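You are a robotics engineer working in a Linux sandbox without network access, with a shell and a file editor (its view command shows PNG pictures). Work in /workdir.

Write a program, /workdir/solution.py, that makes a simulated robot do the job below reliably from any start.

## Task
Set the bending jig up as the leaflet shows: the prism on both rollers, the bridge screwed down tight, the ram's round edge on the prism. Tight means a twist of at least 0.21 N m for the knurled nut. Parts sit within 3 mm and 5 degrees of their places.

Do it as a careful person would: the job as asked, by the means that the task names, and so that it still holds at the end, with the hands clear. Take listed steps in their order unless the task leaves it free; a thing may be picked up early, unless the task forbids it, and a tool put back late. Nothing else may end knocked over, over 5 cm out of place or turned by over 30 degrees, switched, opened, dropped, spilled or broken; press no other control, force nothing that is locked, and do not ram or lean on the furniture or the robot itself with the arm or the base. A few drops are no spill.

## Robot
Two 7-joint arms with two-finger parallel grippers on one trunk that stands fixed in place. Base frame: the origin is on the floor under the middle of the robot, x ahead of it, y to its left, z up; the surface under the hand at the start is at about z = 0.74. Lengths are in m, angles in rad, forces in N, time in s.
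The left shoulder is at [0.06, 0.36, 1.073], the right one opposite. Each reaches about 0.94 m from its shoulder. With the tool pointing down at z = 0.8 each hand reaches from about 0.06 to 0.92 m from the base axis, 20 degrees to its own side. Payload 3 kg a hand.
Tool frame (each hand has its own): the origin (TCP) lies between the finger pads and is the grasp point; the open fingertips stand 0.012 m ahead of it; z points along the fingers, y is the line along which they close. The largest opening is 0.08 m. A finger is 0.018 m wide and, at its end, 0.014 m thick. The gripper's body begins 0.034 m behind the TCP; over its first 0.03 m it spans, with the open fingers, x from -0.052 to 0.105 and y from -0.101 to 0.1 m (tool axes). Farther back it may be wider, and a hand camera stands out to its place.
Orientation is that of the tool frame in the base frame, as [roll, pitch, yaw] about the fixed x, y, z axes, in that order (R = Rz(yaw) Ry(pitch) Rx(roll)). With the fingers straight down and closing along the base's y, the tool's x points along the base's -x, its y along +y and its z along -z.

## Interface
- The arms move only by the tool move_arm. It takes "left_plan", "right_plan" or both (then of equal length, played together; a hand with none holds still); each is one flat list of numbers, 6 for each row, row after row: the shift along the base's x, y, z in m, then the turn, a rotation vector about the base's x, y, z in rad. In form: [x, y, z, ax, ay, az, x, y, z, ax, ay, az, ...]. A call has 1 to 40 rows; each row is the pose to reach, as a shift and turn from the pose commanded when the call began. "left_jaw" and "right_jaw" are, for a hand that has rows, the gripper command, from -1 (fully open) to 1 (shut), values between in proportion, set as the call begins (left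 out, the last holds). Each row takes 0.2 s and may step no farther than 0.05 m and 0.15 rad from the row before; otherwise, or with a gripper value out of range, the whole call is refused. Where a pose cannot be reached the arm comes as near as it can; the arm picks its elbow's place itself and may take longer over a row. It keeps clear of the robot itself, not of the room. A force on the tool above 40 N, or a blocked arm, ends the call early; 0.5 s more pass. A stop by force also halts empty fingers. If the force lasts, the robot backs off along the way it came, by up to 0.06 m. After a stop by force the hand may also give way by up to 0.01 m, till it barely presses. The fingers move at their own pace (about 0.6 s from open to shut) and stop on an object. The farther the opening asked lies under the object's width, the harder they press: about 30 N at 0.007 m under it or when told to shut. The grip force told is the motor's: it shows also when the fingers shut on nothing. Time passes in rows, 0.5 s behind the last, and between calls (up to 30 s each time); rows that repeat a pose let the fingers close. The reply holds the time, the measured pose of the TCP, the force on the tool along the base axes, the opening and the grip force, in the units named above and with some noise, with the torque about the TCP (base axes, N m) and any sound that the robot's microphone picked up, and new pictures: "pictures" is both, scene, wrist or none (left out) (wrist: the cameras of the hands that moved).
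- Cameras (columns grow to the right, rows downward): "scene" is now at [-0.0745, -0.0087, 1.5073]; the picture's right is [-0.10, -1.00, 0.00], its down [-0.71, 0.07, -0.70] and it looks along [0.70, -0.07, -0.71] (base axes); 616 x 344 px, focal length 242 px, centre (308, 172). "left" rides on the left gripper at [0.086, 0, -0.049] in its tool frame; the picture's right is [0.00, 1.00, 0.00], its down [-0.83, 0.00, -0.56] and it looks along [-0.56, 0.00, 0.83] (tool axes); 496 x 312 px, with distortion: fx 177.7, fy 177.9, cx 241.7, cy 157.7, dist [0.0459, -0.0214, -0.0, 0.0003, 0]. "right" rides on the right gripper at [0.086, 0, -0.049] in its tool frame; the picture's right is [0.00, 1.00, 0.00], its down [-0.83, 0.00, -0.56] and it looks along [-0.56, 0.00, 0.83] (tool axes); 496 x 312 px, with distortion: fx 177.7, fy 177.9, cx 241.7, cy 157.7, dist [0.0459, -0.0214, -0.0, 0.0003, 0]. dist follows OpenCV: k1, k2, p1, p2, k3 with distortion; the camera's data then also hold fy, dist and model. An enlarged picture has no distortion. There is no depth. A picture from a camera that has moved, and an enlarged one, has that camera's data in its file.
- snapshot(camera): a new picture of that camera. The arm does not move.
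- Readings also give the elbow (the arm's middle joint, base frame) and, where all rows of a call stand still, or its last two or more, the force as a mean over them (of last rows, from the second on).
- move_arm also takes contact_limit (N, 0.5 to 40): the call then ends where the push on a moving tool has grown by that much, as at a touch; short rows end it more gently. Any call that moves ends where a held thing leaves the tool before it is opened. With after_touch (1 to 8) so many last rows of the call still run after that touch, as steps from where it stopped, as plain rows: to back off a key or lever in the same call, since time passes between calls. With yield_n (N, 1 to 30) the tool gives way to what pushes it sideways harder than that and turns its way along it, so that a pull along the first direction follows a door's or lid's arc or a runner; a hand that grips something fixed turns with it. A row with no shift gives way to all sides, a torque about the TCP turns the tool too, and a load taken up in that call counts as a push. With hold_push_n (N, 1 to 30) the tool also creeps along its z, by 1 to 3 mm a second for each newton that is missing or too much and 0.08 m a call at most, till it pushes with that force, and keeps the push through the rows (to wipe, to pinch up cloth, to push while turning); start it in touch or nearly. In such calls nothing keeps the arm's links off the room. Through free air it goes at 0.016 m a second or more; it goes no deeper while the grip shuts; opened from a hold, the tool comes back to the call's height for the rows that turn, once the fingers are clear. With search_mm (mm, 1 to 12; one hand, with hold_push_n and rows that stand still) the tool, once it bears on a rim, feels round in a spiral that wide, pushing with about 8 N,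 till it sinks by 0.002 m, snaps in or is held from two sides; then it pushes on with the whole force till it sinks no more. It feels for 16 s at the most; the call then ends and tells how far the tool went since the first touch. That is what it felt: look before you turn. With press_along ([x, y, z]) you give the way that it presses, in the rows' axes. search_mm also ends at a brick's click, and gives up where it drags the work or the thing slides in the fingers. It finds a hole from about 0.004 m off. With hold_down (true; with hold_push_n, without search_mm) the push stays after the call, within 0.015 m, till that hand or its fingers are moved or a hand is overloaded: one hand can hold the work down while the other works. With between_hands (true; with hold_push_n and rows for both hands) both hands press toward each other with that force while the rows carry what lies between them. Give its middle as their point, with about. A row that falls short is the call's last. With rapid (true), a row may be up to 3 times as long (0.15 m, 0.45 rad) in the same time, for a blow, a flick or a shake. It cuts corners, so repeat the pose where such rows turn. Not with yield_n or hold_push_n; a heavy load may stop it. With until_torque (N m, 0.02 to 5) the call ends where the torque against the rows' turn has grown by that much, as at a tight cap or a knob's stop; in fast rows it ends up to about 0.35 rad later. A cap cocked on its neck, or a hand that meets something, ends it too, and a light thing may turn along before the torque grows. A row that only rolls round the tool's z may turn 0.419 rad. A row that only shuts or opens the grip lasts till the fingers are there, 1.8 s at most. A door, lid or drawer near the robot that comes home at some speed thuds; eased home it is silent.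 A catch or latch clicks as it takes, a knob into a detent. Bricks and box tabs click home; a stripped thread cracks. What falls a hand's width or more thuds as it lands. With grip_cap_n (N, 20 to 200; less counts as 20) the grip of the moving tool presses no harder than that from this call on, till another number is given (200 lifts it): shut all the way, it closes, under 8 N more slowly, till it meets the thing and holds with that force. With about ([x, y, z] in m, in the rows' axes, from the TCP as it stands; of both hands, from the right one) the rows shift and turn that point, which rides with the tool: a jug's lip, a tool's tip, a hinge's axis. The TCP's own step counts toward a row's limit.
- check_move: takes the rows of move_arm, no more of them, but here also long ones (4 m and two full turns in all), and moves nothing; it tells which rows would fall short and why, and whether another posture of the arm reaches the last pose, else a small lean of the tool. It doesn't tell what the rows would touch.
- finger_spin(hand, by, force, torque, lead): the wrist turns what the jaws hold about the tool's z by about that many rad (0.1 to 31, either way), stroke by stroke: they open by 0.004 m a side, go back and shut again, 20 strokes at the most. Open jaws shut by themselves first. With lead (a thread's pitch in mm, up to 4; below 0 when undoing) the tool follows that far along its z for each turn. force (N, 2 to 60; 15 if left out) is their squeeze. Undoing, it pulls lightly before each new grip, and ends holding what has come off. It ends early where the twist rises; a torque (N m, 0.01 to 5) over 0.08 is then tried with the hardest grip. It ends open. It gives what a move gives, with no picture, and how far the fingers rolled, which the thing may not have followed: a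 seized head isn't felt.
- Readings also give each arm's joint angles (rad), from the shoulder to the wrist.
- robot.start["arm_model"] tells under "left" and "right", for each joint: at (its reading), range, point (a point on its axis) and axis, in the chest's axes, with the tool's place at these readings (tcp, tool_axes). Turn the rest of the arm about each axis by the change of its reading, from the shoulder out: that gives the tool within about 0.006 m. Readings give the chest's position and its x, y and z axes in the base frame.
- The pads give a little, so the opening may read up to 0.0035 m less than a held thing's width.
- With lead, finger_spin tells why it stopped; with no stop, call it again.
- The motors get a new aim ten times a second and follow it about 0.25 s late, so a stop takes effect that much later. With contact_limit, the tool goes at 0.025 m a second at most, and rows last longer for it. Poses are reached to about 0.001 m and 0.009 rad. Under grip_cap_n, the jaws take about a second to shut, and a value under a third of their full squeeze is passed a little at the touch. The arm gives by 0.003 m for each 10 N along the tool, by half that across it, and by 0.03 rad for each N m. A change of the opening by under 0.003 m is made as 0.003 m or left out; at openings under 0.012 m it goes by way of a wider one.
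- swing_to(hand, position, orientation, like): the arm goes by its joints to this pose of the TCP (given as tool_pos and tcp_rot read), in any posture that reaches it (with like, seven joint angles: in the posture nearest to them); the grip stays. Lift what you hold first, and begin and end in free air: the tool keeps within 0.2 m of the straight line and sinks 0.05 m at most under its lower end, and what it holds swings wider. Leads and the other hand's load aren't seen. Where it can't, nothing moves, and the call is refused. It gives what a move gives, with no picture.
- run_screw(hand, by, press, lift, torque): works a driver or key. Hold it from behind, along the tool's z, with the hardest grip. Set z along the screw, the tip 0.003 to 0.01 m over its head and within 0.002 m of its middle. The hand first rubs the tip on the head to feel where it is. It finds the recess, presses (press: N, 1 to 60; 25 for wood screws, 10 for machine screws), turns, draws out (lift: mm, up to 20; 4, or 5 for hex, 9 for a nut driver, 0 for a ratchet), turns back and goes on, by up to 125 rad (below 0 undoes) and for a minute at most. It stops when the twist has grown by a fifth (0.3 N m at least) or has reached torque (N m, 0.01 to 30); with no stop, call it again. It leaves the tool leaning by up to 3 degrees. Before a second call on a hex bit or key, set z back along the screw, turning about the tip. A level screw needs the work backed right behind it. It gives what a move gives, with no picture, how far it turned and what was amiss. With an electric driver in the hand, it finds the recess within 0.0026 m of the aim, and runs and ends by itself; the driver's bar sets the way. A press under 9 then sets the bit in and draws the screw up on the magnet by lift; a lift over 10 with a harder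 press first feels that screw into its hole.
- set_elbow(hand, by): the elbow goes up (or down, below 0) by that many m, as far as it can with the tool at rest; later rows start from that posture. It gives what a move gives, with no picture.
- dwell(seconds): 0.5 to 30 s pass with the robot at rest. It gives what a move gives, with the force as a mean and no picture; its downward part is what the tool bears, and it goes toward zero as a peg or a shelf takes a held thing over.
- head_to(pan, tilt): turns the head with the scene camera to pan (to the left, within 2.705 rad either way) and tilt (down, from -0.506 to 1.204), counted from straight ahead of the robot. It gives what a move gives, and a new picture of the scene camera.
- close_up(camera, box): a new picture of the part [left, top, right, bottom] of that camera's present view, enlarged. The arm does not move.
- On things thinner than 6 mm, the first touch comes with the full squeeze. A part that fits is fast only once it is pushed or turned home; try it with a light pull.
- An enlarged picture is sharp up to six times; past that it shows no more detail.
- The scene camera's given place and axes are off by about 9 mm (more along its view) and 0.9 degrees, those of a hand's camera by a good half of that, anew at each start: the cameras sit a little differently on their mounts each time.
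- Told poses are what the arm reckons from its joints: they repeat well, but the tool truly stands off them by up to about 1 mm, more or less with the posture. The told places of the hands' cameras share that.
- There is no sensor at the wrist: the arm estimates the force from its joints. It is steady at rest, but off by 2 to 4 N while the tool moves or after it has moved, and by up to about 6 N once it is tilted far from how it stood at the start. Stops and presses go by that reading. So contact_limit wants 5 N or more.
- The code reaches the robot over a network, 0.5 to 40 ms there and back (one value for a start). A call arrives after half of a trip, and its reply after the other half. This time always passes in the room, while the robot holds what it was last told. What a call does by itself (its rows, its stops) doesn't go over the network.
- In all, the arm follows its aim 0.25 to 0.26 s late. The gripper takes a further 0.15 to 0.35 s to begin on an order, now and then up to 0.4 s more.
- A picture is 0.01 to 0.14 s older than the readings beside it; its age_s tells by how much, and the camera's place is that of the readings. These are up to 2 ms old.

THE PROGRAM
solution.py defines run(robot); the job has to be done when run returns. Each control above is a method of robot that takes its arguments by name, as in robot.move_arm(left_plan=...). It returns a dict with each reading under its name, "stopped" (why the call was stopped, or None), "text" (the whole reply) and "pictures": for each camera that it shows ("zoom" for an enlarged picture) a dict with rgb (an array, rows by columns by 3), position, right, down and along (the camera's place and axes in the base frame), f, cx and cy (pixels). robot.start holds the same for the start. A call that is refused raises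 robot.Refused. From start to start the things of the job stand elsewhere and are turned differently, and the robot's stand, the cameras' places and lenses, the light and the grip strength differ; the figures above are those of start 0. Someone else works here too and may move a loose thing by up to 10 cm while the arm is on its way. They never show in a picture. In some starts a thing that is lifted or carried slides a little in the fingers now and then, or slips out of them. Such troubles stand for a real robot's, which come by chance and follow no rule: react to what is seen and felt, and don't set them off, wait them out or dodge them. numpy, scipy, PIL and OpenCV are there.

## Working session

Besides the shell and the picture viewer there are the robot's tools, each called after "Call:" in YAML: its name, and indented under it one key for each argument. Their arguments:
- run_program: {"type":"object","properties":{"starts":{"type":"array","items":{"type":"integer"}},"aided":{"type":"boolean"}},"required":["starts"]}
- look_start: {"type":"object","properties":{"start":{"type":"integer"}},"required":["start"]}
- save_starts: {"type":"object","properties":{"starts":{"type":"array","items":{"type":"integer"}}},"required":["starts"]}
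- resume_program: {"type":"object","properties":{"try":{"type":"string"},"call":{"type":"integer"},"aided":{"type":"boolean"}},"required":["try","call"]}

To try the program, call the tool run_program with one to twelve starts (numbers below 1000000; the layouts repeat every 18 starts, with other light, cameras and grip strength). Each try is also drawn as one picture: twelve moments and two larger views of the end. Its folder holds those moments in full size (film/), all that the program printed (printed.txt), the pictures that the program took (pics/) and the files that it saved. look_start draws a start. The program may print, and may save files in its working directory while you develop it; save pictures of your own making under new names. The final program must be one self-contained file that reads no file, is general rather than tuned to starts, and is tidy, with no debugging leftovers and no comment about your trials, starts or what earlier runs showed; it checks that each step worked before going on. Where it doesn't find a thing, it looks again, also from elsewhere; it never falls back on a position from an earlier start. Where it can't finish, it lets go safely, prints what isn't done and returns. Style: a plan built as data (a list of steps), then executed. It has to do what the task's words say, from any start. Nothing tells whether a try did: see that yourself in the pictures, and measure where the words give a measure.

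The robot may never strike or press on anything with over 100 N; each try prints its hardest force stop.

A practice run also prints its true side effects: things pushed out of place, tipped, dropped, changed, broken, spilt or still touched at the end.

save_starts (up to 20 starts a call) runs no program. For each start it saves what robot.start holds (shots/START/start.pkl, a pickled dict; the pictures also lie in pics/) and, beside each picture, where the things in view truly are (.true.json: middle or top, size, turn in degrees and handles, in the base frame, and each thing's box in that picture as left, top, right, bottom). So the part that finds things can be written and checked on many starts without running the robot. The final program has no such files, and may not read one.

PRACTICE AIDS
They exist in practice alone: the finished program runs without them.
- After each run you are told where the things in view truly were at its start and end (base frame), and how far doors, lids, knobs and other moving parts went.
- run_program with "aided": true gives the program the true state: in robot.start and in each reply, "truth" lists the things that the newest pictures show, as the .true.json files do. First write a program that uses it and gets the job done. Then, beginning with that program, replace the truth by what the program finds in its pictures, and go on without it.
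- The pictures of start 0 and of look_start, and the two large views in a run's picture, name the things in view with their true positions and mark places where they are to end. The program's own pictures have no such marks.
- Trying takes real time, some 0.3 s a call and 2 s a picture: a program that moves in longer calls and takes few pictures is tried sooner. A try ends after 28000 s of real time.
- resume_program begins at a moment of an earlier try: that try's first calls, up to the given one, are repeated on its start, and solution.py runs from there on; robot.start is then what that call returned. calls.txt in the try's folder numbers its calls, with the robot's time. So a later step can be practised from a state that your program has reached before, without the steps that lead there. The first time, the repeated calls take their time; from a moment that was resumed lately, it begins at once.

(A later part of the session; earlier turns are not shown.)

```bash
cd /workdir && cat src/c_find.py && cat src/f_look.py
```

```text
# ---------------------------------------------------------------- finding things

TINTS = {"table": (0, 0, -0.1), "grey": (0.135, 0.075, -0.1), "dark": (0.115, 0.1, -0.7),
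         "wood": (0.31, -0.18, -0.35), "brass": (0.28, -0.42, -0.4), "blue": (-0.1, 0.29, -0.5)}
COLOURS = {"jig": {"dark"}, "leaflet": set(TINTS) - {"table"}, "board": {"wood"}, "holder": {"wood"},
           "prism": {"grey"}, "bridge": {"blue"}, "nut": {"brass"}, "ram": {"grey", "dark"},
           "roller": {"grey", "dark"}, "fingers": {"grey", "dark"}}
ON_TABLE, LOOSE = (0.005, 0.005, 0, 0, 0, 0.15), (0.003, 0.003, 0.003, 0.25, 0.25, 0.25)
WIDE, MIDDLING = (0.004, 0.003, 0.002, 0.001, 0.0007), (0.003, 0.0015, 0.0007)
LEVELS = 0, 0.0078, 0.0158  # over the table: the board's floor, and its ribs or the jig's plate
CLOSE = (0.0025, 0.0015, 0.001, 0.0005, 0.0003)


def lying(kind, tilt=0.0, axis=Y):
    """The pose of a thing tilted by some degrees, with its middle over the origin and its lowest point at zero."""
    shape, pose = SHAPES[kind], turn(axis, deg(tilt))
    return shift(*-apply(pose, shape.middle)[:2], -apply(pose, shape.vertices)[:, 2].min()) @ pose


class Lie(NamedTuple):
    """A way in which a thing rests."""
    pose: np.ndarray
    yaws: list  # the turns about the vertical that look different
    doubt: float = 0.0  # what speaks against it
    spread: tuple = ON_TABLE


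HALF_ROUND, ALL_ROUND = deg(np.arange(0, 180, 7.5)), deg(np.arange(0, 360, 7.5))
LIES = {kind: [Lie(lying(kind), HALF_ROUND)] for kind in SHAPES}
LIES["leaflet"] = [Lie(lying("leaflet"), deg(np.arange(45, 136, 3)))]
LIES["board"] = [Lie(lying("board"), ALL_ROUND)]
LIES["bridge"] += [Lie(lying("bridge", 90), HALF_ROUND, 0.05)]
LIES["ram"] = [Lie(lying("ram", 84.4), ALL_ROUND), Lie(lying("ram", 90, X), ALL_ROUND, 0.12)]
LIES["nut"] = [Lie(lying("nut"), [0.0]), Lie(lying("nut", 180), [0.0], 0.03)]
LIES["nut"] += [Lie(lying("nut", 90), ALL_ROUND[::2], 0.03)]
LIES["nut"] += [Lie(lying("nut", tilt), ALL_ROUND[::2], 0.08, LOOSE) for tilt in (25, 50, 155)]


def around(point, reach):
    return np.array([point[:2] - reach, point[:2] + reach])


class Chart:
    """A view's colours laid out on a level plane."""

    def __init__(self, view, z, area, step):
        self.eye, self.z, self.low, self.step = view.pose[:3, 3], z, area[0], step
        x, y = np.meshgrid(*(np.arange(a, b, step) for a, b in area.T))
        self.points = np.dstack([x, y, np.full_like(x, z)])
        pixels = view.project(self.points)
        self.seen = view.inside(pixels, 1)
        off = (view.tints(pixels)[:, :, None] - np.array(list(TINTS.values()))) / (0.05, 0.05, 0.22)
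        likely = np.exp(-0.5 * np.minimum((off ** 2).sum(axis=-1), 100))
        self.shares = dict(zip(TINTS, np.moveaxis(likely / likely.sum(axis=-1, keepdims=True), -1, 0) * self.seen))

    def cover(self, thing, floor, ceiling, low, size):
        """The cells that a thing covers as seen from the eye, counting what of it lies between two heights."""
        mask = np.zeros(size, np.float32)
        for tips in thing.shape.tips:
            p = apply(thing.pose, tips)
            if p[:, 2].max() > floor:
                drop = self.eye[2] - np.clip(p[:, 2:], floor, min(ceiling, self.eye[2] - 0.005))
                flat = self.eye[:2] + (p[:, :2] - self.eye[:2]) * (self.eye[2] - self.z) / drop
                cells = np.clip((flat - low) / self.step, -3e4, 3e4)
                cv2.fillConvexPoly(mask, cv2.convexHull(np.int32(cells * 16)), 1, shift=4)
        return mask

    def template(self, thing, low, size):
        """Weights that give one for the thing's colour all within its silhouette and none on the rim round it."""
        bottom = thing.hull[:, 2].min()
        floor = thing.middle[2] if thing.kind in ("ram", "roller") else bottom
        inside = self.cover(thing, floor, bottom + 0.042 if thing.kind in ("jig", "leaflet") else np.inf, low, size)
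        rim = cv2.dilate(inside, np.ones((9, 9))) - inside
        return inside / max(inside.sum(), 1) - rim / max(rim.sum(), 1)

    def evidence(self, kind, screens):
        """How surely each cell has the colour of a kind, and the same with the hidden cells left open."""
        def covered(screen, floor, margin):
            kernel = np.ones((2 * margin + 1,) * 2)
            return cv2.dilate(self.cover(screen, floor, np.inf, self.low, self.seen.shape), kernel) > 0

        shares, hidden = {colour: self.shares[colour] for colour in COLOURS[kind]}, ~self.seen
        for screen in screens:
            hidden |= covered(screen, self.z, 1)
            floors = dict.fromkeys(COLOURS[screen.kind], 0) | ({"grey": LEVEL + 0.02} if screen.kind == "jig" else {})
            for colour in shares.keys() & floors:
                shares[colour] = shares[colour] * ~covered(screen, floors[colour], round(0.003 / self.step))
        share = sum(shares.values())
        return np.float32(share), np.float32(np.maximum(share, 0.4 * hidden))


def cell_size(thing):
    return np.clip(np.sqrt(np.sort(np.ptp(thing.shape.bounds, axis=0))[1:].prod()) / 24, 0.0012, 0.005)


def table_top(view):
    """The low and high corners of the table's top, within the arms' range."""
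    chart = Chart(view, LEVEL, RANGE, 0.008)
    green = cv2.morphologyEx(np.uint8(chart.shares["table"] > 0.5), cv2.MORPH_OPEN, np.ones((7, 7)))
    return np.percentile(chart.points[green > 0][:, :2], [2, 98], axis=0)


def matches(view, kind, lie, area, screens):
    """Poses of a thing on the table whose silhouette fits the view's colours."""
    thing = Thing(kind, SHAPES[kind], shift(z=LEVEL) @ lie.pose)
    span, step = np.ptp(thing.hull, axis=0), cell_size(thing)
    chart = Chart(view, min(thing.middle[2], LEVEL + 0.02), area, step)
    share, evidence = chart.evidence(kind, screens)
    half = int((0.55 * np.hypot(*span[:2]) + min(span[2], 0.04)) / step) + 5
    play, found = int(0.4 * span[:2].max() / step) + 2, []
    padded = cv2.copyMakeBorder(evidence, *[half + play] * 4, cv2.BORDER_CONSTANT, value=0.4)
    mass = cv2.GaussianBlur(share, (0, 0), 0.3 * np.sqrt(span[0] * span[1]) / step)
    for _ in range(8):
        _, peak, _, (i, j) = cv2.minMaxLoc(mass)
        if peak < 0.15:
            break
        cv2.circle(mass, (i, j), int(0.6 * span[:2].max() / step), 0, -1)
        seed, window, row = chart.points[j, i, :2], padded[j:, i:][:2 * (half + play) + 1, :2 * (half + play) + 1], []
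        for yaw in lie.yaws:
            pose = shift(*seed) @ turn(Z, yaw) @ thing.pose
            template = chart.template(thing.at(pose), seed - half * step, (2 * half + 1,) * 2)
            _, score, _, at = cv2.minMaxLoc(cv2.matchTemplate(window, template, cv2.TM_CCORR))
            row.append((score, thing.at(shift(*(np.array(at) - play) * step) @ pose)))
        peaks = [m for k, m in enumerate(row) if m[0] >= max(0.25, *(row[(k + d) % len(row)][0] for d in range(-2, 3)))]
        found += [match for _, match in sorted(peaks, key=lambda m: -m[0])[:4]]
    return found


def likeness(view, thing, others):
    """How well the colours in and round a thing's silhouette bear it out, up to one."""
    area = around(thing.middle, 0.6 * np.linalg.norm(np.ptp(thing.shape.bounds, axis=0)) + 0.03)
    chart = Chart(view, min(thing.middle[2], thing.hull[:, 2].min() + 0.02), area, cell_size(thing))
    evidence = chart.evidence(thing.kind, others + view.hand)[1]
    return float((chart.template(thing, chart.low, evidence.shape) * evidence).sum())


def settle(thing, eye, others):
    """A part moved along the line of sight to each level that could bear it, with what speaks against that."""
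    stands, way, found = [other for other in others if other.kind in ("board", "jig")], eye - thing.middle, []
    if thing.kind not in HANDLING or not stands:
        return [(0.0, thing)]
    for height in LEVELS:
        moved = thing.at(frame(way * (LEVEL + height - thing.bottom) / way[2]) @ thing.pose)
        skin = apply(moved.pose, thing.shape.skin)
        sole = skin[skin[:, 2] < moved.bottom + 0.0012]
        borne, sunk = (np.min([s.distance(sole + z * Z) for s in stands], axis=0) < 0 for z in (-0.002, 0.002))
        if (borne.any() or not height) and sunk.mean() < 0.7:
            found.append((0.08 * (sunk.mean() > 0.1), moved))
    return found


def refine(thing, views, others, spread, starts=1, about=None, widths=MIDDLING, marks=(), least=0.2):
    """Fits a thing, and marks that go with it, to the views from some starts within the spread; gives the supports."""
    pairs = [(view, mark, others + view.hand) for view in views for mark in (thing, *marks)]
    freedom = Freedom(thing, spread, frame(thing.middle) if about is None else about)
    return best_fit(pairs, freedom, starts, widths, least)


def search(view, kind, others, area, guesses=()):
    """The things of a kind that a view shows in an area, each with a merit up to two, the likeliest first."""
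    found, tries = [], [(guess.at(guess.pose), -0.06 * bool(guess.views), ON_TABLE) for guess in guesses]
    for lie in LIES[kind]:
        for thing in matches(view, kind, lie, area, others + view.hand):
            levels = settle(thing, view.pose[:3, 3], others)
            tries += [(moved, lie.doubt + doubt, lie.spread) for doubt, moved in levels]
    for thing, doubt, spread in tries:
        support = refine(thing, [view], others, spread, 3)[0]
        found.append((support + likeness(view, thing, others) - doubt, thing))
    found.sort(key=lambda m: -m[0])
    size = np.ptp(SHAPES[kind].bounds, axis=0).max()
    return [(merit, t) for k, (merit, t) in enumerate(found)
            if all(np.linalg.norm(t.middle - u.middle) > 0.6 * size for _, u in found[:k])]


def calibrate(views, jig, others):
    """Finds how a camera sits; a hand's goes by its pads, and also tells where the jig stands. Gives the supports."""
    mount, pads, sightings = views[0].mount, [(view, part, ()) for view in views for part in view.hand[:1]], []
    freedoms = [Freedom(mount, (0.009, 0.009, 0.02, 0.02, 0.02, 0.02))]
    if pads:
        best_fit(pads, Freedom(mount, (0.008, 0.008, 0.014, 0, 0, 0.01)), 30, WIDE)
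        freedoms = [Freedom(mount, (0.0006, 0.0006, 0.0006, 0.012, 0.012, 0.012), inv(CAMERA)),
                    Freedom(jig, (0.02, 0.02, 0, 0, 0, 0.05))]
    for view in views:
        for _, seen in search(view, "jig", others, around(jig.place, 0.17))[:1]:
            seen.pose = aligned("jig", seen.pose, jig.pose)
            if refine(seen, [view], others, (0.006, 0.006, 0.012, 0.015, 0.015, 0.08), 8, widths=WIDE)[0] > 0.55:
                sightings.append((view, view.project(seen.hull) / view.focal))
    if not sightings:
        return [0.0]

    def misses(value):
        for freedom, part in zip(freedoms, np.split(value, [6])):
            freedom.set(part)
        return np.concatenate([value] + [(v.project(jig.hull) / v.focal - p).ravel() / 0.001 for v, p in sightings])

    misses(least_squares(misses, np.concatenate([f.value for f in freedoms]), loss="soft_l1").x)
    edges = fit([(view, jig, others + view.hand) for view in views] + 4 * pads, freedoms, CLOSE)
    return supports(edges[:len(views)])


# ---------------------------------------------------------------- knowing where things are

COUNTS = {"jig": 1, "leaflet": 1, "board": 1, "holder": 1, "prism": 1, "bridge": 1, "ram": 1, "nut": 2, "roller": 2}
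SMALL = ("ram", "nut", "roller")
SURE = dict.fromkeys(COUNTS, 1.15) | {"leaflet": 0.85}
STEADY, ANY_WAY = (0.003, 0.003, 0.001, 0.01, 0.01, 0.08), (0.005, 0.005, 0.007, 0.25, 0.25, 0.2)
ASTRAY = np.array([0.0025, 0.0025, 0.0015, 0.005, 0.005, 0.01])  # how far an arm's reckoning changes with its posture


def viewpoint(arm, point, yaw, z):
    """A pose of the tool at a height, from which its camera looks at a point."""
    for pitch in deg([0, 10, 20]):
        tool = tool_pose((0, 0, 0), yaw, -pitch * Y)
        way, eye = (tool @ CAMERA)[:3, 2:].T
        tool = frame(point - eye - way * (point[2] - z - eye[2]) / way[2]) @ tool
        if arm.chain.span(tool) < 0.7:
            break
    return tool


def misfit(thing, pose):
    """The distance and the angle between a part and a pose, leaving aside turns that don't change it."""
    return np.linalg.norm(thing.middle - thing.at(pose).middle), apart(aligned(thing.kind, thing.pose, pose), pose)[1]


class Lookout:
    """Keeps the room's things in step with what the cameras show."""

    def __init__(self, robot):
        self.room, self.scene = Room(), Camera(robot, "scene")
        self.arms = [Arm(robot, hand, self.room) for hand in HANDS]
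        self.phantoms = {kind: [] for kind in COUNTS}  # places where a closer look showed no such thing

    def use(self, arm):
        """Leaves the table to one arm, with the jig where that arm reckons it to stand."""
        for other in self.arms:
            if other is not arm:
                other.park()
        if arm is not None and arm.jig is not None:
            self.room.jig.pose = arm.jig

    def goes_to(self, arm, pose):
        """Takes an open hand to a pose, if it has a way there."""
        way = route(self.room, arm.chain, arm.q, arm.pose, pose, arm.parts(0.08))
        if way:
            self.use(arm)
            arm.travel(pose, 0.08)
        return bool(way)

    def views_from(self, arm, poses):
        return (arm.look() for pose in poses if self.goes_to(arm, pose))

    def overview(self):
        self.use(None)
        return self.scene.take(corners((0.36, 1.0), (-0.5, 0.5), (LEVEL,)))

    def other_views(self):
        yield self.scene.take()
        for arm in self.arms:
            stops = ((0.4, 0.35, 0), (0.6, 0.35, 0), (0.62, 0.18, -50), (0.6, 0.05, 30), (0.4, 0.05, 0))
            yield from self.views_from(arm, [tool_pose((x, arm.side * y, LEVEL + 0.24), deg(arm.side * yaw))
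                                             for x, y, yaw in stops])

    def missing(self, kinds):
        return [kind for kind in kinds if sum(t.kind == kind for t in self.room.things) < COUNTS[kind]]

    def survey(self, kinds):
        """Finds the things of some kinds anew: from above, and then from elsewhere."""
        first, room = self.overview(), self.room
        before = [t for t in room.things if t.kind in kinds and t.seat is None and not t.aloft]
        room.things, room.area = [t for t in room.things if t not in before], table_top(first)
        for view in itertools.chain([first], self.other_views()):
            for kind in self.missing(kinds):
                for thing in self.sightings(view, kind, [t for t in before if t.kind == kind]):
                    room.things += [thing] * (not room.taken(thing))
                    if not self.missing([kind]):
                        break
            if not self.missing(kinds):
                break

    def sightings(self, view, kind, guesses):
        """The things of a kind that a view shows, the likeliest first; small ones have to show enlarged too."""
        for merit, thing in search(view, kind, self.room.things, self.room.area, guesses):
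            if kind in SMALL and merit > SURE[kind] - 0.25:
                alike = [guess for guess in guesses if np.linalg.norm(guess.middle - thing.middle) < 0.02]
                closer, area = view.closer(thing.surroundings), around(thing.middle, 0.06)
                found = search(closer, kind, self.room.things, area, alike + [thing]) + [(0, thing)]
                merit, thing = next(m for m in found if np.linalg.norm(m[1].middle - thing.middle) < 0.03)
            misled = sum(np.linalg.norm(phantom - thing.middle) < 0.02 for phantom in self.phantoms[kind])
            if merit > SURE[kind] + 0.3 * misled:
                yield thing

    def find_things(self):
        """Finds the jig, learns from it how the three cameras sit, and then finds all the rest."""
        room, views = self.room, []
        self.survey(["jig", "leaflet"])
        if not room.loose("jig"):
            raise Trouble("the jig isn't in sight")
        jig = room.jig = room.loose("jig")[0]
        jig.pose = jig.pose @ turn(Z, np.pi * (jig.pose[0, 1] < 0))
        for arm in self.arms:
            arm.jig, arm.camera.mount.pose = None, np.eye(4)
            poses = [viewpoint(arm, jig.place + 0.03 * Z, deg(yaw - 20 * arm.side), LEVEL + 0.21)
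                     for yaw in (0, -50, 50)]
            seen = list(self.views_from(arm, poses))
            if len(seen) < 2 or np.median(calibrate(seen, jig, room.besides(jig))) < 0.5:
                raise Trouble(f"the {arm.hand} camera doesn't show the jig well")
            arm.jig, views = jig.pose, views + seen
        calibrate([self.overview()], jig, [])
        self.survey(list(COUNTS)[1:])
        self.adjust(views)

    def adjust(self, views, skip=None):
        """Fits the things on the table to the views that show them from near by."""
        for thing in self.room.besides(skip):
            near = [view for view in views if view.inside(view.project(thing.hull)).mean() > 0.45
                    and thing.distance(view.pose[None, :3, 3]) < 0.33]
            seen, others = thing.at(thing.pose), self.room.besides(thing)
            if not near or thing.aloft or thing.kind in ("jig", "leaflet"):
                continue
            if max(refine(seen, near, others, ON_TABLE, 3)) > 0.7:
                thing.pose = seen.pose
            elif thing.kind in ("board", "holder", "prism", "bridge"):
                for merit, seen in search(near[0], thing.kind, others, around(thing.middle, 0.2))[:1]:
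                    thing.pose = seen.pose if merit > SURE[thing.kind] + 0.2 else thing.pose

    def hidden(self, part, tool):
        """The share of a part's upper half that other things hide from the camera, at a pose of the tool."""
        skin = apply(part.pose, part.shape.skin[::5])
        eye, upper = (tool @ CAMERA)[:3, 3], skin[skin[:, 2] > part.middle[2]]
        screened = [thing.hides(eye, upper) & (thing.distance(upper) > 0.001) for thing in self.room.besides(part)]
        return np.any(screened, axis=0).mean()

    def locate(self, arm, part):
        """Finds a part anew near where it was, and fits the things round it; one that doesn't show is forgotten."""
        view, others, found = arm.look(), self.room.besides(part), [part]
        if not part.aloft:
            self.adjust([view], part)
            found = [thing for merit, thing in search(view, part.kind, others, around(part.middle, 0.15), [part])
                     if merit > SURE[part.kind] - 0.15 and not self.room.taken(thing, part)]
        if not found:
            self.phantoms[part.kind] += [part.middle] * (not part.checked)
            raise Trouble(f"the {part.kind} isn't where it was")
        seen = min(found, key=lambda thing: np.linalg.norm(thing.middle - part.middle))
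        part.views *= bool(np.linalg.norm(seen.middle - part.middle) < 0.008)
        view = arm.look(seen.surroundings)
        closer = search(view, "nut", others, around(seen.middle, 0.03)) if part.kind == "nut" else []
        levels = [t for _, t in settle(seen, view.pose[:3, 3], others) if abs(t.bottom - seen.bottom) > 0.002]
        guesses = [seen] if part.aloft else [thing for _, thing in closer[:1]] + [seen] + levels
        if not self.measure(part, view, guesses):
            self.room.things = others if part.aloft else self.room.things
            raise Trouble(f"the {part.kind} doesn't show well")

    def study(self, part):
        """Looks at a part from two sides; tells whether a hand got to see it."""
        for arm in sorted(self.arms, key=lambda arm: np.linalg.norm(arm.chain.shoulder - part.middle)):
            ahead, sides = heading(part.middle - arm.chain.shoulder), []
            for yaw, z in itertools.product(deg([-30, 30, 0, -60, 60]), (0.15, 0.19, 0.23)):
                pose = viewpoint(arm, part.middle, ahead + yaw, LEVEL + z)
                if yaw not in sides and self.hidden(part, pose) < 0.4 and self.goes_to(arm, pose):
                    self.locate(arm, part)
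                    sides.append(yaw)
                if len(sides) == 2:
                    return True
        return bool(part.views)

    def measure(self, part, view, guesses):
        """Fits a part to a close view and to the last ones, as it lay or else any way; tells whether it's there."""
        others, fits = self.room.besides(part), []
        series = [(0, part.views[-2:] + [view])] + [(0.05, [view])] * bool(part.views)
        freedoms = (0, STEADY, 3), (0.08, ANY_WAY, 8)
        for (doubt, spread, starts), (alone, views), guess in itertools.product(freedoms, series, guesses):
            seen = part.at(guess.pose)
            support = refine(seen, views, others, spread, starts, widths=CLOSE)
            sunk, way = max(LEVEL - seen.bottom, 0), view.pose[:3, 3] - seen.middle
            if min(support) > 0.5:
                merit = np.mean(support) - doubt - alone - 25 * sunk
                fits.append((merit, frame(way * sunk / way[2]) @ seen.pose, views))
            if min(support) > (0.92 if part.kind == "nut" else 0.85) or max(support) < 0.2:
                break
        if fits:
            _, pose, part.views = max(fits, key=lambda found: found[0])
            part.pose, part.checked = aligned(part.kind, pose, part.pose), True
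        return bool(fits)

    def measure_load(self, arm, view):
        """Fits what a hand holds to a view of its camera: as it was held, or else slid and swung ever farther."""
        pinch, fits = view.tool @ shift(z=0.005), []
        tries = (0.003, 0.15, 1, CLOSE[3:]), (0.003, 0.15, 4, CLOSE), (0.008, 0.45, 12, CLOSE), (0.012, 1.2, 40, CLOSE)
        for n, (slide, swing, starts, widths) in enumerate(tries):
            seen, spread = arm.load.at(view.tool @ arm.load.pose), (slide, 0.0005, slide, 0.02, swing, 0.02)
            support = refine(seen, [view], self.room.things, spread, starts, pinch, widths, least=0)[0]
            fits.append((support - 0.03 * n, seen.pose))
            if max(merit for merit, _ in fits) > (0.8 if n else 0.88):
                break
        merit, pose = max(fits, key=lambda found: found[0])
        if merit < 0.55:
            raise Trouble(f"the {arm.load.kind} doesn't show in the {arm.hand} hand")
        arm.load.pose = inv(view.tool) @ pose

    def measure_jig(self, arm, views, skip=None):
        """Fits the jig to views of a hand's camera, with the help of the bridge and the nuts that are on it."""
        jig, about, fits = self.room.jig, arm.jig @ shift(z=0.06), []
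        marks = [thing for thing in self.room.seated("bridge") + self.room.seated("nut") if thing is not skip]
        others = self.room.things + ([arm.load.at(views[0].tool @ arm.load.pose)] if arm.load else [])
        for doubt, scale, starts, widths in ((0, 1, 4, CLOSE), (0.05, 3, 24, WIDE[:2] + CLOSE[1:])):
            jig.pose = arm.jig
            support = np.mean(refine(jig, views, others, scale * ASTRAY, starts, about, widths, marks, 0))
            fits.append((support - doubt, jig.pose))
            if support > 0.7:
                break
        support, jig.pose = max(fits, key=lambda found: found[0])
        if support < 0.4:
            raise Trouble("the jig doesn't show where it stood")
        if arm.load and arm.load.kind == "nut":  # the bridge has some play on the posts
            refine(jig, views, others, ASTRAY / 5, 1, about, CLOSE[2:])

    def follow_jig(self, before):
        """Takes over, for both arms, how the jig is seen to have moved along the table."""
        change = inv(before) @ self.room.jig.pose
        for arm in self.arms:
            arm.jig = arm.jig @ shift(*change[:2, 3]) @ turn(Z, heading(change[:, 0]))

    def check_jig(self):
        """Looks from above whether the jig has been pushed, with all that sits in it."""
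        view, jig, before, fits = self.overview(), self.room.jig, self.arms[-1].jig, []
        marks = [thing for thing in self.room.things if thing.seat is not None]
        found = search(view, "jig", self.room.loose("leaflet"), around(jig.place, 0.25))
        guesses = [(before, 0.3, 0), (before, 1, 0.1)]
        guesses += [(aligned("jig", seen.pose, before), 1, 0.1) for _, seen in found[:1]]
        for jig.pose, scale, doubt in guesses:
            spread = scale * np.array([0.01, 0.01, 0, 0, 0, 0.15])
            support = refine(jig, [view], self.room.things, spread, 8, None, WIDE, marks, 0)[0]
            fits.append((support - doubt, jig.pose))
        jig.pose = max(fits, key=lambda found: found[0])[1]
        distance, angle = apart(jig.pose, before)
        if distance > 0.004 or angle > deg(2):
            self.follow_jig(before)
        jig.pose = self.arms[-1].jig

    def inspect(self, arm, part):
        """Looks at a part in the jig; tells whether it lies on its seat, and gives it as it is seen."""
        views = [arm.look(), arm.look(part.hull)]
        self.measure_jig(arm, views, part)
        self.follow_jig(arm.jig)
        if part.kind == "roller" and (snagged := self.snagged(part, views[1])):
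            return False, snagged
        seen, spread = part.at(part.pose), (0.001, 0.001, 0.004, 0.03, 0.03, 0.03)
        support = refine(seen, views, self.room.besides(part), spread, 4, widths=CLOSE)
        distance, angle = misfit(seen, part.pose)
        return max(support) > 0.5 and distance < 0.0028 and angle < deg(5), seen

    def snagged(self, roller, view):
        """The roller with one end on a stop of its saddle, if its ends look like that rather than seated."""
        fits, spread = [], (0.0005, 0.0005, 0.0004, 0.006, 0, 0.01)
        for k in (0, -1, 1):
            pose = roller.pose @ shift(0, 0.0022 * k, 0.0036 * abs(k)) @ turn(X, 0.122 * k)
            ends = Thing("roller", roller_shape(sides=False), pose)
            support = refine(ends, [view], self.room.besides(roller), spread, 6, pose, CLOSE[1:], least=0)[0]
            fits.append((support - 0.1 * abs(k), roller.at(ends.pose) if k else None))
        return max(fits, key=lambda found: found[0])[1]

    def follow_nut(self, arm, nut):
        """Sees, from the hand that stands round a nut, where its post is and how far down it has come."""
        seen, view = nut.at(nut.pose), arm.look(nut.surroundings)
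        if refine(seen, [view], self.room.besides(nut), (0.002, 0.002, 0.003, 0, 0, 0), 6, widths=CLOSE)[0] > 0.6:
            x, y, z = seen.place - nut.place
            nut.jig.pose, nut.seat = shift(x, y) @ nut.jig.pose, shift(z=z) @ nut.seat
        if np.linalg.norm((nut.jig.pose - arm.jig)[:2, 3]) > 0.008:
            raise Trouble("the jig has shifted")
```

```bash
cd /workdir && cat src/g_job.py
```

```text
# ---------------------------------------------------------------- doing the job

TOUCH = 8.0
NUT_OPENING, NUT_TORQUE, NOTCH = 0.038, 0.25, 0.135


class Stance(NamedTuple):
    """How a hand stands round a nut."""
    arm: Arm
    seat: np.ndarray
    yaw: float
    pitch: float

    @property
    def pose(self):
        centre = apply(self.arm.room.jig.pose @ self.seat, 0.0115 * Z)
        return tool_pose(centre, self.yaw, -self.pitch * Y) @ shift(z=-HANDLING["nut"].back)

    def sweep(self, q, way):
        """This stance and the ones after it, a notch apart, as far as the arm can turn the hand one way."""
        arm, stances, hand = self.arm, [self], self.arm.parts(NUT_OPENING)
        for angle in way * np.arange(NOTCH, 5.0, NOTCH):
            stance = self._replace(yaw=self.yaw + angle)
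            pose = stance.pose
            last, q = q, arm.room.follow(arm.chain, q, [pose])
            if q is None or arm.chain.span(pose) > LONGEST or arm.room.clearance(pose, hand, most=0.002) < 0.001:
                break
            if arm.chain.slack(q)[6] < min(0.3, arm.chain.slack(last)[6]):
                break
            stances.append(stance)
        return stances


def choose_stance(arms, seat):
    """The arm, and the turn and pitch of its hand, for long strokes on a nut."""
    options = []
    for arm, pitch in itertools.product(arms, deg([0, 5, 10, 15, 20])):
        stances = [Stance(arm, seat, yaw, pitch) for yaw in deg(np.arange(-180, 180, 30))]
        costs = awkwardness(arm, np.array([stance.pose for stance in stances]))
        for k in np.argsort(costs)[:min(3, np.isfinite(costs).sum())]:
            q = arrives(arm, arm.q, arm.pose, stances[k].pose, 0.035, arm.parts(NUT_OPENING))
            if q is not None:
                notches = sum(len(stances[k].sweep(q, way)) - 1 for way in (-1, 1))
                parked = apart(arm.pose, arm.rest)[0] < 0.02
                options += [(costs[k] + 400 / notches + 10 * parked, stances[k])] if notches > 5 else []
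                break
    if not options:
        raise Trouble("no hand has room to turn the nut")
    return min(options, key=lambda option: option[0])[1]


def swing(stances, quick, **options):
    """Turns a hand from the first stance through the others; tells whether it got there without meeting the torque."""
    arm, stride = stances[0].arm, 3 if quick and not stances[0].pitch else 1
    free = arm.move([stance.pose for stance in stances[:0:-stride][::-1] or stances], **options)
    if not free and "torque" not in (arm.stop or ""):
        raise Trouble(f"the {arm.hand} hand is hindered round the nut ({arm.stop})")
    return free


class Job(Lookout):
    def goals(self, kind, seat):
        return self.room.jig.pose @ shift(z=HANDLING[kind].release) @ seat @ HANDLING[kind].alike

    def put(self, kind, seat):
        """Takes a part from where it lies and puts it on its seat in the jig."""
        arm = self.fetch(kind, seat)
        self.insert(arm, seat)
        part = self.let_go(arm, seat)
        fine, seen = self.inspect(arm, part)
        if not fine:
            self.room.swap(part, seen)
            raise Trouble(f"the {kind} doesn't sit right")

    def grip_for(self, parts, seat):
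        kind = parts[0].kind
        return choose_grip(self.arms, parts, self.goals(kind, seat), HANDLING[kind].rise)

    def make_room(self, seats):
        """Moves out the parts that will be hard to take where they lie, once the jig is partly built."""
        room = self.room
        for n, (kind, seat) in enumerate(seats):
            for _ in range(10):
                things, gone = room.things, {earlier for earlier, _ in seats[:n]} - {kind}
                room.things = [t for t in things if t.kind not in gone] + [Seated(k, room.jig, s) for k, s in seats[:n]]
                awkward = [part for part in room.loose(kind) if not self.grip_for([part], seat)]
                room.things = things
                if not awkward or not self.bring_out(awkward[0]):
                    break

    def bring_out(self, part):
        """Makes one move to get a part to lie where it's easier to take: a closer look, a lift or a push."""
        if not part.views and self.study(part):
            return True
        goals = free_poses(self.room, part)
        grip = choose_grip(self.arms, [part], goals, 0.05, True)
        grip = grip or choose_draw(self.arms, part) or choose_slide(self.arms, part) or choose_shove(self.arms, part)
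        if grip and self.hover(grip):
            if not grip.width:
                self.push(grip)
            elif self.take(grip):
                self.set_down(grip.arm, goals)
        return bool(grip)

    def nudge(self, part):
        """Pushes a part so that it comes to lie otherwise; tells whether there was a way to."""
        grip = choose_nudge(self.arms, part)
        if grip:
            self.use(grip.arm)
            grip.arm.travel(shift(z=HOVER) @ grip.grasp, grip.opening)
            self.push(grip)
        return bool(grip)

    def fetch(self, kind, seat):
        """Takes a part in a grip that can put it on its seat; gives the arm that holds it."""
        for n in range(14):
            parts = [part for part in self.room.loose(kind) if part.aloft] or self.room.loose(kind)
            if not parts:
                raise Trouble(f"no {kind} is in sight")
            grip = self.grip_for(parts, seat)
            if grip and self.hover(grip) and self.take(grip):
                return grip.arm
            hopeful = grip or any(self.bring_out(part) for part in parts)
            if (n == 7 or not hopeful) and not self.nudge(grip.part if grip else parts[0]) and not hopeful:
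                break
        raise Trouble(f"the {kind} can't be taken where it lies")

    def hover(self, grip):
        """Goes over a part and looks; tells whether the grip still suits it."""
        self.use(grip.arm)
        grip.arm.travel(shift(z=HOVER) @ grip.grasp, grip.opening)
        meant = grip.grasp
        if not grip.part.views or self.hidden(grip.part, grip.arm.pose) < 0.5:
            self.locate(grip.arm, grip.part)
        distance, angle = apart(meant, grip.grasp)
        return distance < 0.006 and angle < deg(6) and open_above(grip)

    def take(self, grip):
        """Comes down on a part and lifts it, if it still lies there; tells whether it did."""
        arm, part = grip.arm, grip.part
        arm.go(shift(z=HOVER) @ grip.grasp)
        arm.go(grip.grasp, 0.005, contact_limit=TOUCH)
        meant, view = grip.grasp, arm.look(part.hull)
        there = self.measure(part, view, [part]) and apart(meant, grip.grasp)[0] < 0.004
        if not there or apart(view.tool, grip.grasp)[0] > 0.0045:
            self.room.balks += [meant] * bool(there)
            arm.go(shift(z=HOVER) @ meant, 0.015)
            return False
        arm.go(raised(grip.grasp, view.tool[2, 3] + 0.001 * bool(arm.stop)), 0.002, view.tool, contact_limit=TOUCH)
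        arm.jaws(0)
        if not -0.0045 < arm.gap - grip.width < 0.003:
            arm.jaws(grip.opening)
            arm.go(shift(z=HOVER) @ meant, 0.015)
            return False
        self.room.things.remove(part)
        arm.load, arm.width = part.at(inv(grip.pose)), grip.width
        if not arm.go(shift(z=HOVER) @ meant, 0.01):
            raise Trouble(f"the {part.kind} didn't come up ({arm.stop})")
        self.measure_load(arm, arm.look(apply(arm.pose, arm.load.hull)))
        return True

    def push(self, grip):
        """Moves a part with a fingertip, by its top or from the side."""
        arm, part, way = grip.arm, grip.part, frame((grip.goal - grip.part.pose)[:3, 3])
        arm.go(shift(z=HOVER) @ grip.grasp)
        arm.jaws(grip.opening)
        if grip.bears:
            arm.go(shift(z=-0.012) @ grip.grasp, 0.004, contact_limit=TOUCH)
            if arm.stop and apart(arm.pose, grip.grasp)[0] < 0.009:
                arm.go(shift(*way[:2, 3]) @ arm.wanted, 0.005, hold_push_n=12, press_along=[0, 0, -1], contact_limit=20)
        elif arm.go(grip.grasp, 0.004, contact_limit=TOUCH):
            arm.go(way @ grip.grasp, 0.004, contact_limit=TOUCH)
        arm.go(shift(z=HOVER) @ frame(arm.pose[:3, 3], grip.grasp[:3, :3]), 0.01)
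        if in_jig := on_plate(self.room, part):
            self.measure_jig(arm, [arm.look()])
            self.follow_jig(arm.jig)
        part.pose, part.views = shift(*(arm.pose - grip.grasp)[:2, 3]) @ part.pose, []
        if not ((in_jig or self.hidden(part, arm.pose) > 0.5) and self.study(part)):
            self.locate(arm, part)

    def carry(self, arm, goals, rise):
        """Brings the load over the best of the goals; gives that goal's number."""
        for _, k in placings(arm, arm.load, arm.width, goals, least=-0.002):
            end = goals[k] @ inv(arm.load.pose)
            if arrives(arm, arm.q, arm.pose, end, rise, arm.parts(arm.gap, arm.load)) is not None:
                arm.travel(shift(z=rise) @ end)
                return k
        raise Trouble(f"the {arm.load.kind} can't be put down the way it lies in the hand")

    def aim(self, arm, seat):
        """Sets the load just over its seat, by the camera; gives the tool's pose for the seat."""
        handling = HANDLING[arm.load.kind]
        k, whole = self.carry(arm, self.goals(arm.load.kind, seat), handling.rise), arm.look()
        for n in range(6):
            goal = self.goals(arm.load.kind, seat)[k]
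            view = arm.look(np.vstack([apply(arm.pose, arm.load.hull), arm.load.at(goal).hull]))
            self.measure_load(arm, view)
            self.measure_jig(arm, [view, whole])
            end = self.goals(arm.load.kind, seat)[k] @ inv(arm.load.pose)
            over = shift(z=handling.entry - handling.release) @ end
            distance, angle = apart(view.tool, over)
            if angle > deg(8) or np.linalg.norm((view.tool - over)[:2, 3]) > 0.008:
                arm.go(shift(z=0.02) @ arm.pose, 0.01)
                k, whole = self.carry(arm, self.goals(arm.load.kind, seat), handling.rise), arm.look()
                continue
            if not arm.go(over, 0.004, view.tool, contact_limit=TOUCH):
                arm.go(shift(z=0.012) @ arm.pose)
            elif distance < 0.0008 + 0.0002 * n and angle < deg(1 + 0.1 * n):
                return end
        raise Trouble(f"the {arm.load.kind} doesn't come to rest over its seat")

    def insert(self, arm, seat):
        """Lowers the load till it bears on its seat."""
        handling = HANDLING[arm.load.kind]
        for offset in ((0, 0), (1, 0), (-1, 0), (0, 1), (0, -1)):
            end = self.aim(arm, seat)
            over = shift(*0.001 * np.array(offset)) @ arm.wanted
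            arm.go(over)
            arm.go(shift(z=handling.release - handling.entry - handling.press) @ over, 0.002, contact_limit=TOUCH)
            if not arm.holds:
                raise Trouble(f"the {arm.load.kind} left the hand")
            if arm.pose[2, 3] - end[2, 3] < 0.003:
                return
            arm.go(shift(z=0.012) @ over, 0.005)
        raise Trouble(f"the {arm.load.kind} doesn't go in")

    def let_go(self, arm, seat=None):
        """Opens the hand and lifts it clear; gives the part, which is known to lie there now."""
        part, arm.load = arm.load.at(arm.pose @ arm.load.pose), None
        if seat is not None:
            part = Seated(part.kind, self.room.jig, shift(z=HANDLING[part.kind].rest) @ seat)
        self.room.things.append(part)
        arm.move([arm.pose], arm.width + 0.008)
        arm.jaws(arm.width + 0.008)
        if not arm.go(shift(z=0.05) @ arm.wanted, 0.005, contact_limit=15):
            raise Trouble(f"the {arm.hand} hand didn't come clear of the {part.kind}")
        return part

    def set_down(self, arm, goals):
        """Lays the load on the table, in one of some poses."""
        goal = goals[self.carry(arm, goals, 0.05)]
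        arm.go(shift(z=-0.055) @ arm.wanted, 0.004, contact_limit=TOUCH)
        self.let_go(arm).pose = goal

    def tighten(self, kind, seat):
        """Screws a nut down till it is seen on the bridge, and stroke after stroke meets the full torque at once.

        A pitched hand feels torque poorly, so the nut also counts as tight once the pads have slipped round it for
        long after its thread must have ended.
        """
        nut, stance = self.room.seated(kind)[-1], choose_stance(self.arms, seat)
        arm, turned, near_the_end, stops = stance.arm, 0.0, 0.0, 0
        self.use(arm)
        arm.travel(shift(z=0.035) @ stance.pose, NUT_OPENING)
        self.measure_jig(arm, [arm.look(), arm.look(nut.hull)])
        arm.go(shift(z=0.035) @ stance.pose)
        if not arm.go(stance.pose, 0.005, contact_limit=TOUCH):
            raise Trouble("the hand didn't come down round the nut")
        while stops < 3 and near_the_end < 24:
            if turned > 75:
                raise Trouble("the nut doesn't come down tight")
            back = stance.sweep(arm.q, 1)
            swing(back, True)
            self.follow_nut(arm, nut)
            height = nut.seat[2, 3] - seat[2, 3]
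            stance, met = self.stroke(back[-1], not stops)
            turned += back[-1].yaw - stance.yaw
            near_the_end += (back[-1].yaw - stance.yaw) * (height < 0.0025)
            stops = 0 if met is None else stops + 1 if height < 0.0015 and met < 0.8 else 1
        arm.go(shift(z=0.04) @ stance.pose, 0.005, contact_limit=15)
        nut.seat = seat
        if not self.inspect(arm, nut)[0]:
            raise Trouble("the nut isn't down on the bridge")

    def stroke(self, stance, quick):
        """Takes the nut, turns it and lets go; gives the stance then, and after what angle it met the torque, if so."""
        arm, stances, met = stance.arm, stance.sweep(stance.arm.q, -1), None
        arm.move([stance.pose])
        arm.jaws(0)
        if len(stances) < 3 or abs(arm.gap - 0.027) > 0.004:
            raise Trouble("the nut isn't between the pads")
        if not swing(stances, quick, until_torque=NUT_TORQUE):
            k = int(np.argmin([apart(arm.pose, later.pose)[1] for later in stances]))
            met, stances = k * NOTCH, stances[k:k + 10]
            swing(stances, False)  # on, with all the twist that the pads can give
        arm.move([stances[-1].pose], NUT_OPENING)
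        arm.jaws(NUT_OPENING)
        return stances[-1], met

    def clear_away(self):
        """Empties the hands and takes them off the table."""
        for arm in self.arms:
            if arm.load and arm.holds:
                arm.go(shift(z=0.03) @ arm.pose, 0.005, contact_limit=20)
                with contextlib.suppress(Trouble):
                    self.set_down(arm, free_poses(self.room, arm.load.at(arm.pose @ arm.load.pose)))
            if arm.load and arm.holds:
                self.set_down(arm, as_held(arm))
            arm.load = None
            if arm.gap < 0.03:
                arm.jaws(arm.gap + 0.01)
            if arm.pose[2, 3] < LEVEL + 0.2:
                arm.go(raised(arm.pose, LEVEL + 0.2), 0.01, contact_limit=15)
        self.use(None)

    def recover(self):
        """Clears the table of the hands, and finds the loose things anew."""
        self.clear_away()
        if all(arm.jig is not None for arm in self.arms):
            self.check_jig()
            self.survey(list(COUNTS)[2:])

    def attempt(self, step):
        """Does a step, and after a mishap looks round and does it anew; tells whether it came off."""
        for again in range(8):
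            try:
                if again:
                    self.recover()
                step.action(self, *step.details)
                return True
            except Exception as trouble:
                print(f"{step.name}: {trouble}")
        return False


class Step(NamedTuple):
    name: str
    action: object
    details: tuple = ()
    needed: bool = True


SEATS = {
    "right roller": ("roller", shift(SPAN_X, 0, ROLLER_Z)),
    "left roller": ("roller", shift(-SPAN_X, 0, ROLLER_Z)),
    "prism": ("prism", shift(z=PRISM_Z)),
    "bridge": ("bridge", shift(z=BRIDGE_Z)),
    "far nut": ("nut", shift(0, POST_Y, NUT_Z)),
    "near nut": ("nut", shift(0, -POST_Y, NUT_Z)),
    "ram": ("ram", shift(z=RAM_Z)),
}
PLAN = [
    Step("find the things", Job.find_things),
    Step("bring the parts within reach", Job.make_room, (list(SEATS.values()),), needed=False),
    Step("lay the right roller in its saddle", Job.put, SEATS["right roller"]),
    Step("lay the left roller in its saddle", Job.put, SEATS["left roller"]),
    Step("lay the prism on the rollers", Job.put, SEATS["prism"]),
    Step("set the bridge on the posts", Job.put, SEATS["bridge"]),
    Step("set a nut on the far post", Job.put, SEATS["far nut"]),
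    Step("screw the far nut tight", Job.tighten, SEATS["far nut"]),
    Step("set a nut on the near post", Job.put, SEATS["near nut"]),
    Step("screw the near nut tight", Job.tighten, SEATS["near nut"]),
    Step("stand the ram on the prism", Job.put, SEATS["ram"]),
    Step("take the hands clear", Job.clear_away),
]


def run(robot):
    job = Job(robot)
    for n, step in enumerate(PLAN):
        if not job.attempt(step) and step.needed:
            job.attempt(Step("let go and take the hands clear", Job.clear_away))
            print("Not done:", "; ".join(later.name for later in PLAN[n:]))
            return
    print("The jig is set up.")
```

```bash
cd /workdir && cat tmp/j1.py tmp/rod.py tmp/rod2.py; cat tmp/hack8.py; cat tmp/rp.py
```

```text
from rp import *
import time
def cases():
    for s in (0,1,2,3,5,7,8,10,11,13,15,17):
        r=Run('053_start%d'%s); r.job.scene.mount.pose=pickle.load(open(r.d+'/scene.pkl','rb'))
        n=[n for n,e in r.L.items() if e['cam']=='scene'][-1]
        room=r.state(n); tr=[t for t in r.L[n-1]['truth'] if 'roller' in t['name']]
        hv=[m for m in r.L if m>n and m-1>n and m-1 in r.L]
        yield s,r,room,n,hv,tr
if __name__=='__main__':
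  for k,(s,r,room,n,hv,tr) in enumerate(cases()):
    if k%2!=int(sys.argv[1]): continue
    C=np.array([t['centre'] for t in tr]); print(s,[np.round(g.apply(g.inv(room.jig.pose),c)*1000).astype(int).tolist() for c in C])
    for m in [n-1,n]+hv+[h-1 for h in hv]:
        v=r.view(m); f=g.search(v,'roller',room.things,g.around(room.jig.place,0.19))[:3]
        print('   ',m,r.L[m]['cam'][0],' | '.join('%.2f #%d %.0fmm'%(me,np.argmin(np.linalg.norm(C-t.middle,axis=1)),1000*np.linalg.norm(C-t.middle,axis=1).min()) for me,t in f),flush=True)
from j1 import *
globals().update({k:v for k,v in G.items() if not k.startswith('__') and k not in('run','print','pickle','time')})
from scipy.ndimage import grey_dilation
def rests(area, things, step=0.002):
    """The middles and directions of a roller wherever in an area it could come to lie on the things."""
    low = area[0] - 0.03
    tops = np.full(np.int32((area[1] + 0.03 - low) / step) + 2, LEVEL)
    skin = np.vstack([apply(thing.pose, thing.shape.skin) for thing in things])
    cells = np.int32(np.round((skin[:, :2] - low) / step))
    within = ((cells >= 0) & (cells < tops.shape)).all(axis=1)
    np.maximum.at(tops, tuple(cells[within].T), skin[within, 2])
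    squares = 0.005 ** 2 - ((step * np.mgrid[-2:3, -2:3]) ** 2).sum(axis=0)
    heights = grey_dilation(tops, footprint=squares > 0, structure=np.sqrt(np.abs(squares)))
    places = corners(*(np.arange(a, b, step) for a, b in area.T), (0,))[:, :2]
    along, middles, ways = np.linspace(-0.025, 0.025, 10), [], []
    behind, ahead = np.mgrid[:5, 5:10].reshape(2, -1)
    for way in spins(Z, 6)[:30, :2, 0]:
        z = heights[tuple(np.int32(np.round((places[:, None] + along[:, None] * way - low) / step)).T)].T
        slopes = (z[:, ahead] - z[:, behind]) / (along[ahead] - along[behind])
        levels = z[:, behind] - slopes * along[behind]
        best = np.arange(len(z)), levels.argmax(axis=1)
        fine = (levels[best] < LEVEL + 0.056) & (np.abs(slopes[best]) < 0.9)
        middles.append(np.c_[places, levels[best]][fine])
        ways.append(unit(np.c_[np.tile(way, (len(z), 1)), slopes[best]])[fine])
    return np.vstack(middles), np.vstack(ways)

NEUTRAL=0.3
def rodness(view, middles, ways, things, SAT=float(os.environ.get('SAT',0.06))):
    """How well edges that no known thing accounts for run along both sides of rollers."""
    pixel = view.pixel_size(middles[len(middles) // 2])
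    light = cv2.GaussianBlur(np.log(view.smooth + 10), (0, 0), 0.0007 / pixel)
    gx, gy = (cv2.Sobel(light, -1, *d, scale=0.001 / pixel / 8) for d in ((1, 0), (0, 1)))
    known = np.zeros(light.shape[:2], np.float32)
    for thing in things:
        known[tuple(np.int32(Edges(view, thing, 0, things + view.hand, 1).pixels.round()).T[::-1])] = 1
    known = cv2.dilate(known, np.ones((2 * round(0.001 / pixel) + 1,) * 2))
    tensor = cv2.GaussianBlur(np.dstack([(gx * gx).mean(2), (gx * gy).mean(2), (gy * gy).mean(2), known]), (0, 0), 0.0005 / pixel)
    across = 0.005 * unit(np.cross(ways, middles - view.pose[:3, 3]))
    sides = []
    for k in (-1, 1):
        a, b = (view.project(middles + k * across + s * ways).astype(np.float32) for s in (-0.026, 0.026))
        u, v = unit(b - a).T[:, :, None]
        pixels = a[:, None] + (b - a)[:, None] * np.linspace(0, 1, 7, dtype=np.float32)[:, None]
        i, j = np.int32(np.clip(pixels + 0.5, 0, view.size - 1)).transpose(2, 0, 1)
        xx, xy, yy, kn = tensor[j, i].transpose(2, 0, 1)
        e = np.sqrt(np.maximum(v * v * xx - 2 * u * v * xy + u * u * yy - 3 * (u * u * xx + 2 * u * v * xy + v * v * yy), 0))
        e = e / (e + SAT)
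        e = np.where(view.inside(pixels), e - kn * np.maximum(e - NEUTRAL, 0), NEUTRAL)
        sides.append(e.mean(axis=1))
    return np.sqrt(sides[0] * sides[1])
def tops(score,middles,ways,n=4):
    out=[];score=score.copy()
    for _ in range(n):
        k=score.argmax(); out.append((score[k],k)); score[(np.linalg.norm(middles-middles[k],axis=1)<0.012)]=0
    return out
if __name__=='__main__':
  for k,(s,r,room,n,hv,tr) in enumerate(cases()):
    if k%2!=int(sys.argv[1]): continue
    C=np.array([t['centre'] for t in tr]); t0=time.time(); M,W=rests(around(room.jig.place,0.13),room.things)
    print(s,[np.round(g.apply(g.inv(room.jig.pose),c)*1000).astype(int).tolist() for c in C],len(M),'%.1fs'%(time.time()-t0))
    S=[]
    def rep(name,sc): print('   ',name,' | '.join('%.2f #%d %.0fmm'%(me,np.argmin(np.linalg.norm(C-M[k],axis=1)),1000*np.linalg.norm(C-M[k],axis=1).min()) for me,k in tops(sc,M,W)),'%.1fs'%(time.time()-t0),flush=True)
    for m in [n]+hv:
        v=r.view(m); S.append(rodness(v,M,W,room.things))
        if m==n: rep(r.L[m]['cam'][0],S[-1])
    rep('hands',np.mean(S[1:],axis=0)); rep('ALL',np.mean(S,axis=0))
from rod import *
def search_rollers(views, others, area, N=8):
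    middles, ways = rests(area, others)
    scores, found = np.mean([rodness(view, middles, ways, others) for view in views], axis=0), []
    for leaflet in [t for t in others if t.kind=='leaflet']: scores[leaflet.distance(middles)<0.012]=0
    for _ in range(N):
        k = scores.argmax(); across = unit(np.cross(ways[k], Z))
        about = frame(middles[k], np.column_stack([across, ways[k], np.cross(across, ways[k])]))
        roller = Thing("roller", SHAPES["roller"], about @ shift(z=-0.005))
        sup = refine(roller, views, others, (0.002, 0.008, 0.002, 0.1, 0, 0.1), 4, about, CLOSE)
        cnt=[len(Edges(v,roller,0.001,others+v.hand).points) for v in views]
        after=np.mean([rodness(view, np.array([roller.middle]), np.array([roller.pose[:3,1]]), others) for view in views])
        found.append((scores[k], after, sup, cnt, roller))
        scores[np.linalg.norm(middles - middles[k], axis=1) < 0.01] = 0
    return found
if __name__=='__main__':
  for k,(s,r,room,n,hv,tr) in enumerate(cases()):
    if k%2!=int(sys.argv[1]): continue
    room.jig.pose=r.job.arms[0].jig
    C=np.array([t['centre'] for t in tr]); t0=time.time()
    print(s,[np.round(g.apply(g.inv(room.jig.pose),c)*1000).astype(int).tolist() for c in C])
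    for sc,af,sup,cnt,t in search_rollers([r.view(m) for m in hv],room.things,around(room.jig.place,0.13)):
        d=np.linalg.norm(C-t.middle,axis=1); print('   %.2f %.2f'%(sc,af),np.round(sup,2),cnt,'#%d %.0f'%(d.argmin(),1000*d.min()),'*'*int(d.min()<0.005))
    print('   %.0fs'%(time.time()-t0),flush=True)

import os
RNG=np.random.default_rng(int.from_bytes(os.urandom(4),'little'))
def _drop(job):
    seat=SEATS['right roller'][1]; arm=job.fetch('roller',seat); goals=job.goals('roller',seat)
    k=next(placings(arm,arm.load,arm.width,goals))[1]; end=shift(z=0.025)@goals[k]@inv(arm.load.pose)
    way=route(job.room,arm.chain,arm.q,arm.pose,end,arm.parts(arm.gap,arm.load))[0]
    loc=np.array([apply(inv(job.room.jig.pose),T[:3,3]) for T in way])
    ks=np.flatnonzero((abs(loc[:,0])<0.115)&(abs(loc[:,1])<0.08)&(loc[:,2]>0.09)); k=int(RNG.choice(ks[:6]))
    if arm.move(way[:max(k-1,1)]): arm.move(way[max(k-1,1):k+2],arm.width+0.03)
    _print('drop at',np.round(loc[k]*1000)); arm.load=None
    arm.go(raised(arm.pose,LEVEL+0.22)); jig=job.room.jig
    job.overview(); job.scene.take(apply(jig.pose,corners((-0.13,0.13),(-0.1,0.1),(0,0.04))))
    for yaw in (0,-50,50):
        if job.goes_to(arm,viewpoint(arm,jig.place+0.03*Z,deg(yaw-20*arm.side),LEVEL+0.21)):
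            SPY[0].tag='jigview'; arm.look(); arm.look(apply(jig.pose,corners((-0.1,0.1),(-0.07,0.07),(0.02,))))
    _p('TRUTH',[(np.round(apply(inv(jig.pose),t['centre'])*1000).tolist(),t['yaw'],t['tilt'],t['foot_top_z']) for t in SPY[0].truth or [] if 'roller' in t['name']])
def _once(job):
    try: _drop(job)
    except Trouble as e: print('x',e); job.clear_away()
PLAN[1:]=[Step('drop',_once)]*2
# helpers to rebuild views/state from a traced run
from data import *
class Run:
    def __init__(s,name):
        s.d=(glob.glob('/workdir/runs/'+name)+glob.glob('/workdir/runs/'+name+'*'))[0]; s.L=pictures(s.d); s.start=pickle.load(open(s.d+'/start.pkl','rb'))
        R=type('R',(),dict(start=s.start)); s.job=g.Job(R)
    def state(s,n):
        f=[f for f in sorted(glob.glob(s.d+'/state_*.pkl')) if int(f[-7:-4])<n][-1]; S=pickle.load(open(f,'rb')); room=s.job.room; room.things=[]
        for k,p,seat in S[:-1]:
            room.things.append(g.Thing(k,g.SHAPES[k],p) if seat is None else g.Seated(k,room.things[0],seat))
        room.jig=room.things[0] if room.things else None
        for a,(m,j) in zip(s.job.arms,S[-1]): a.camera.mount.pose=m; a.jig=j
        return room
    def view(s,n,gap=None):
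        e=s.L[n]
        if e['cam']=='scene': return g.View(e['pic'],s.job.scene.mount)
        a=s.job.arms[g.HANDS.index(e['cam'])]; v=g.View(e['pic'],a.camera.mount); v.tool=v.told@g.inv(g.CAMERA); v.arm=a
        v.hand=[g.Thing('fingers',s,v.tool) for s in (g.finger_shape(gap or 0.08),g.PALM)]; return v
def show(ims,cols=2,w=744):
    ims=[cv2.resize(i,(w,int(w*0.629)),interpolation=cv2.INTER_AREA) for i in ims]
    while len(ims)%cols: ims.append(ims[0]*0)
    cv2.imwrite('/workdir/tmp/m.png',(np.vstack([np.hstack(ims[i:i+cols]) for i in range(0,len(ims),cols)]))[:,:,::-1])
def ov(v,things,screens=(),text=''):
    im=cv2.resize(v.rgb,None,fx=2,fy=2,interpolation=cv2.INTER_CUBIC)
    for t in things:
        e=g.Edges(v,t,0.001,list(screens)+v.hand,spacing=5)
        if not len(e.points): continue
        w=max(1.2,0.0005/e.scale); wh,wt=e.nearest(e.offsets(),w); ok=(wt>0)&(np.abs(wh)<w)
        for p,o in zip(e.pixels,ok):
            q=(p+.5)*2-.5; cv2.circle(im,(int(q[0]*16),int(q[1]*16)),24,(0,255,0) if o else (255,0,0),-1,cv2.LINE_AA,4)
    cv2.putText(im,str(text),(5,25),0,0.8,(255,255,0),2); return im
def T6(v): v=np.array(v,float); return g.frame(v[:3]/1000,g.rot(np.radians(v[3:])))
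```

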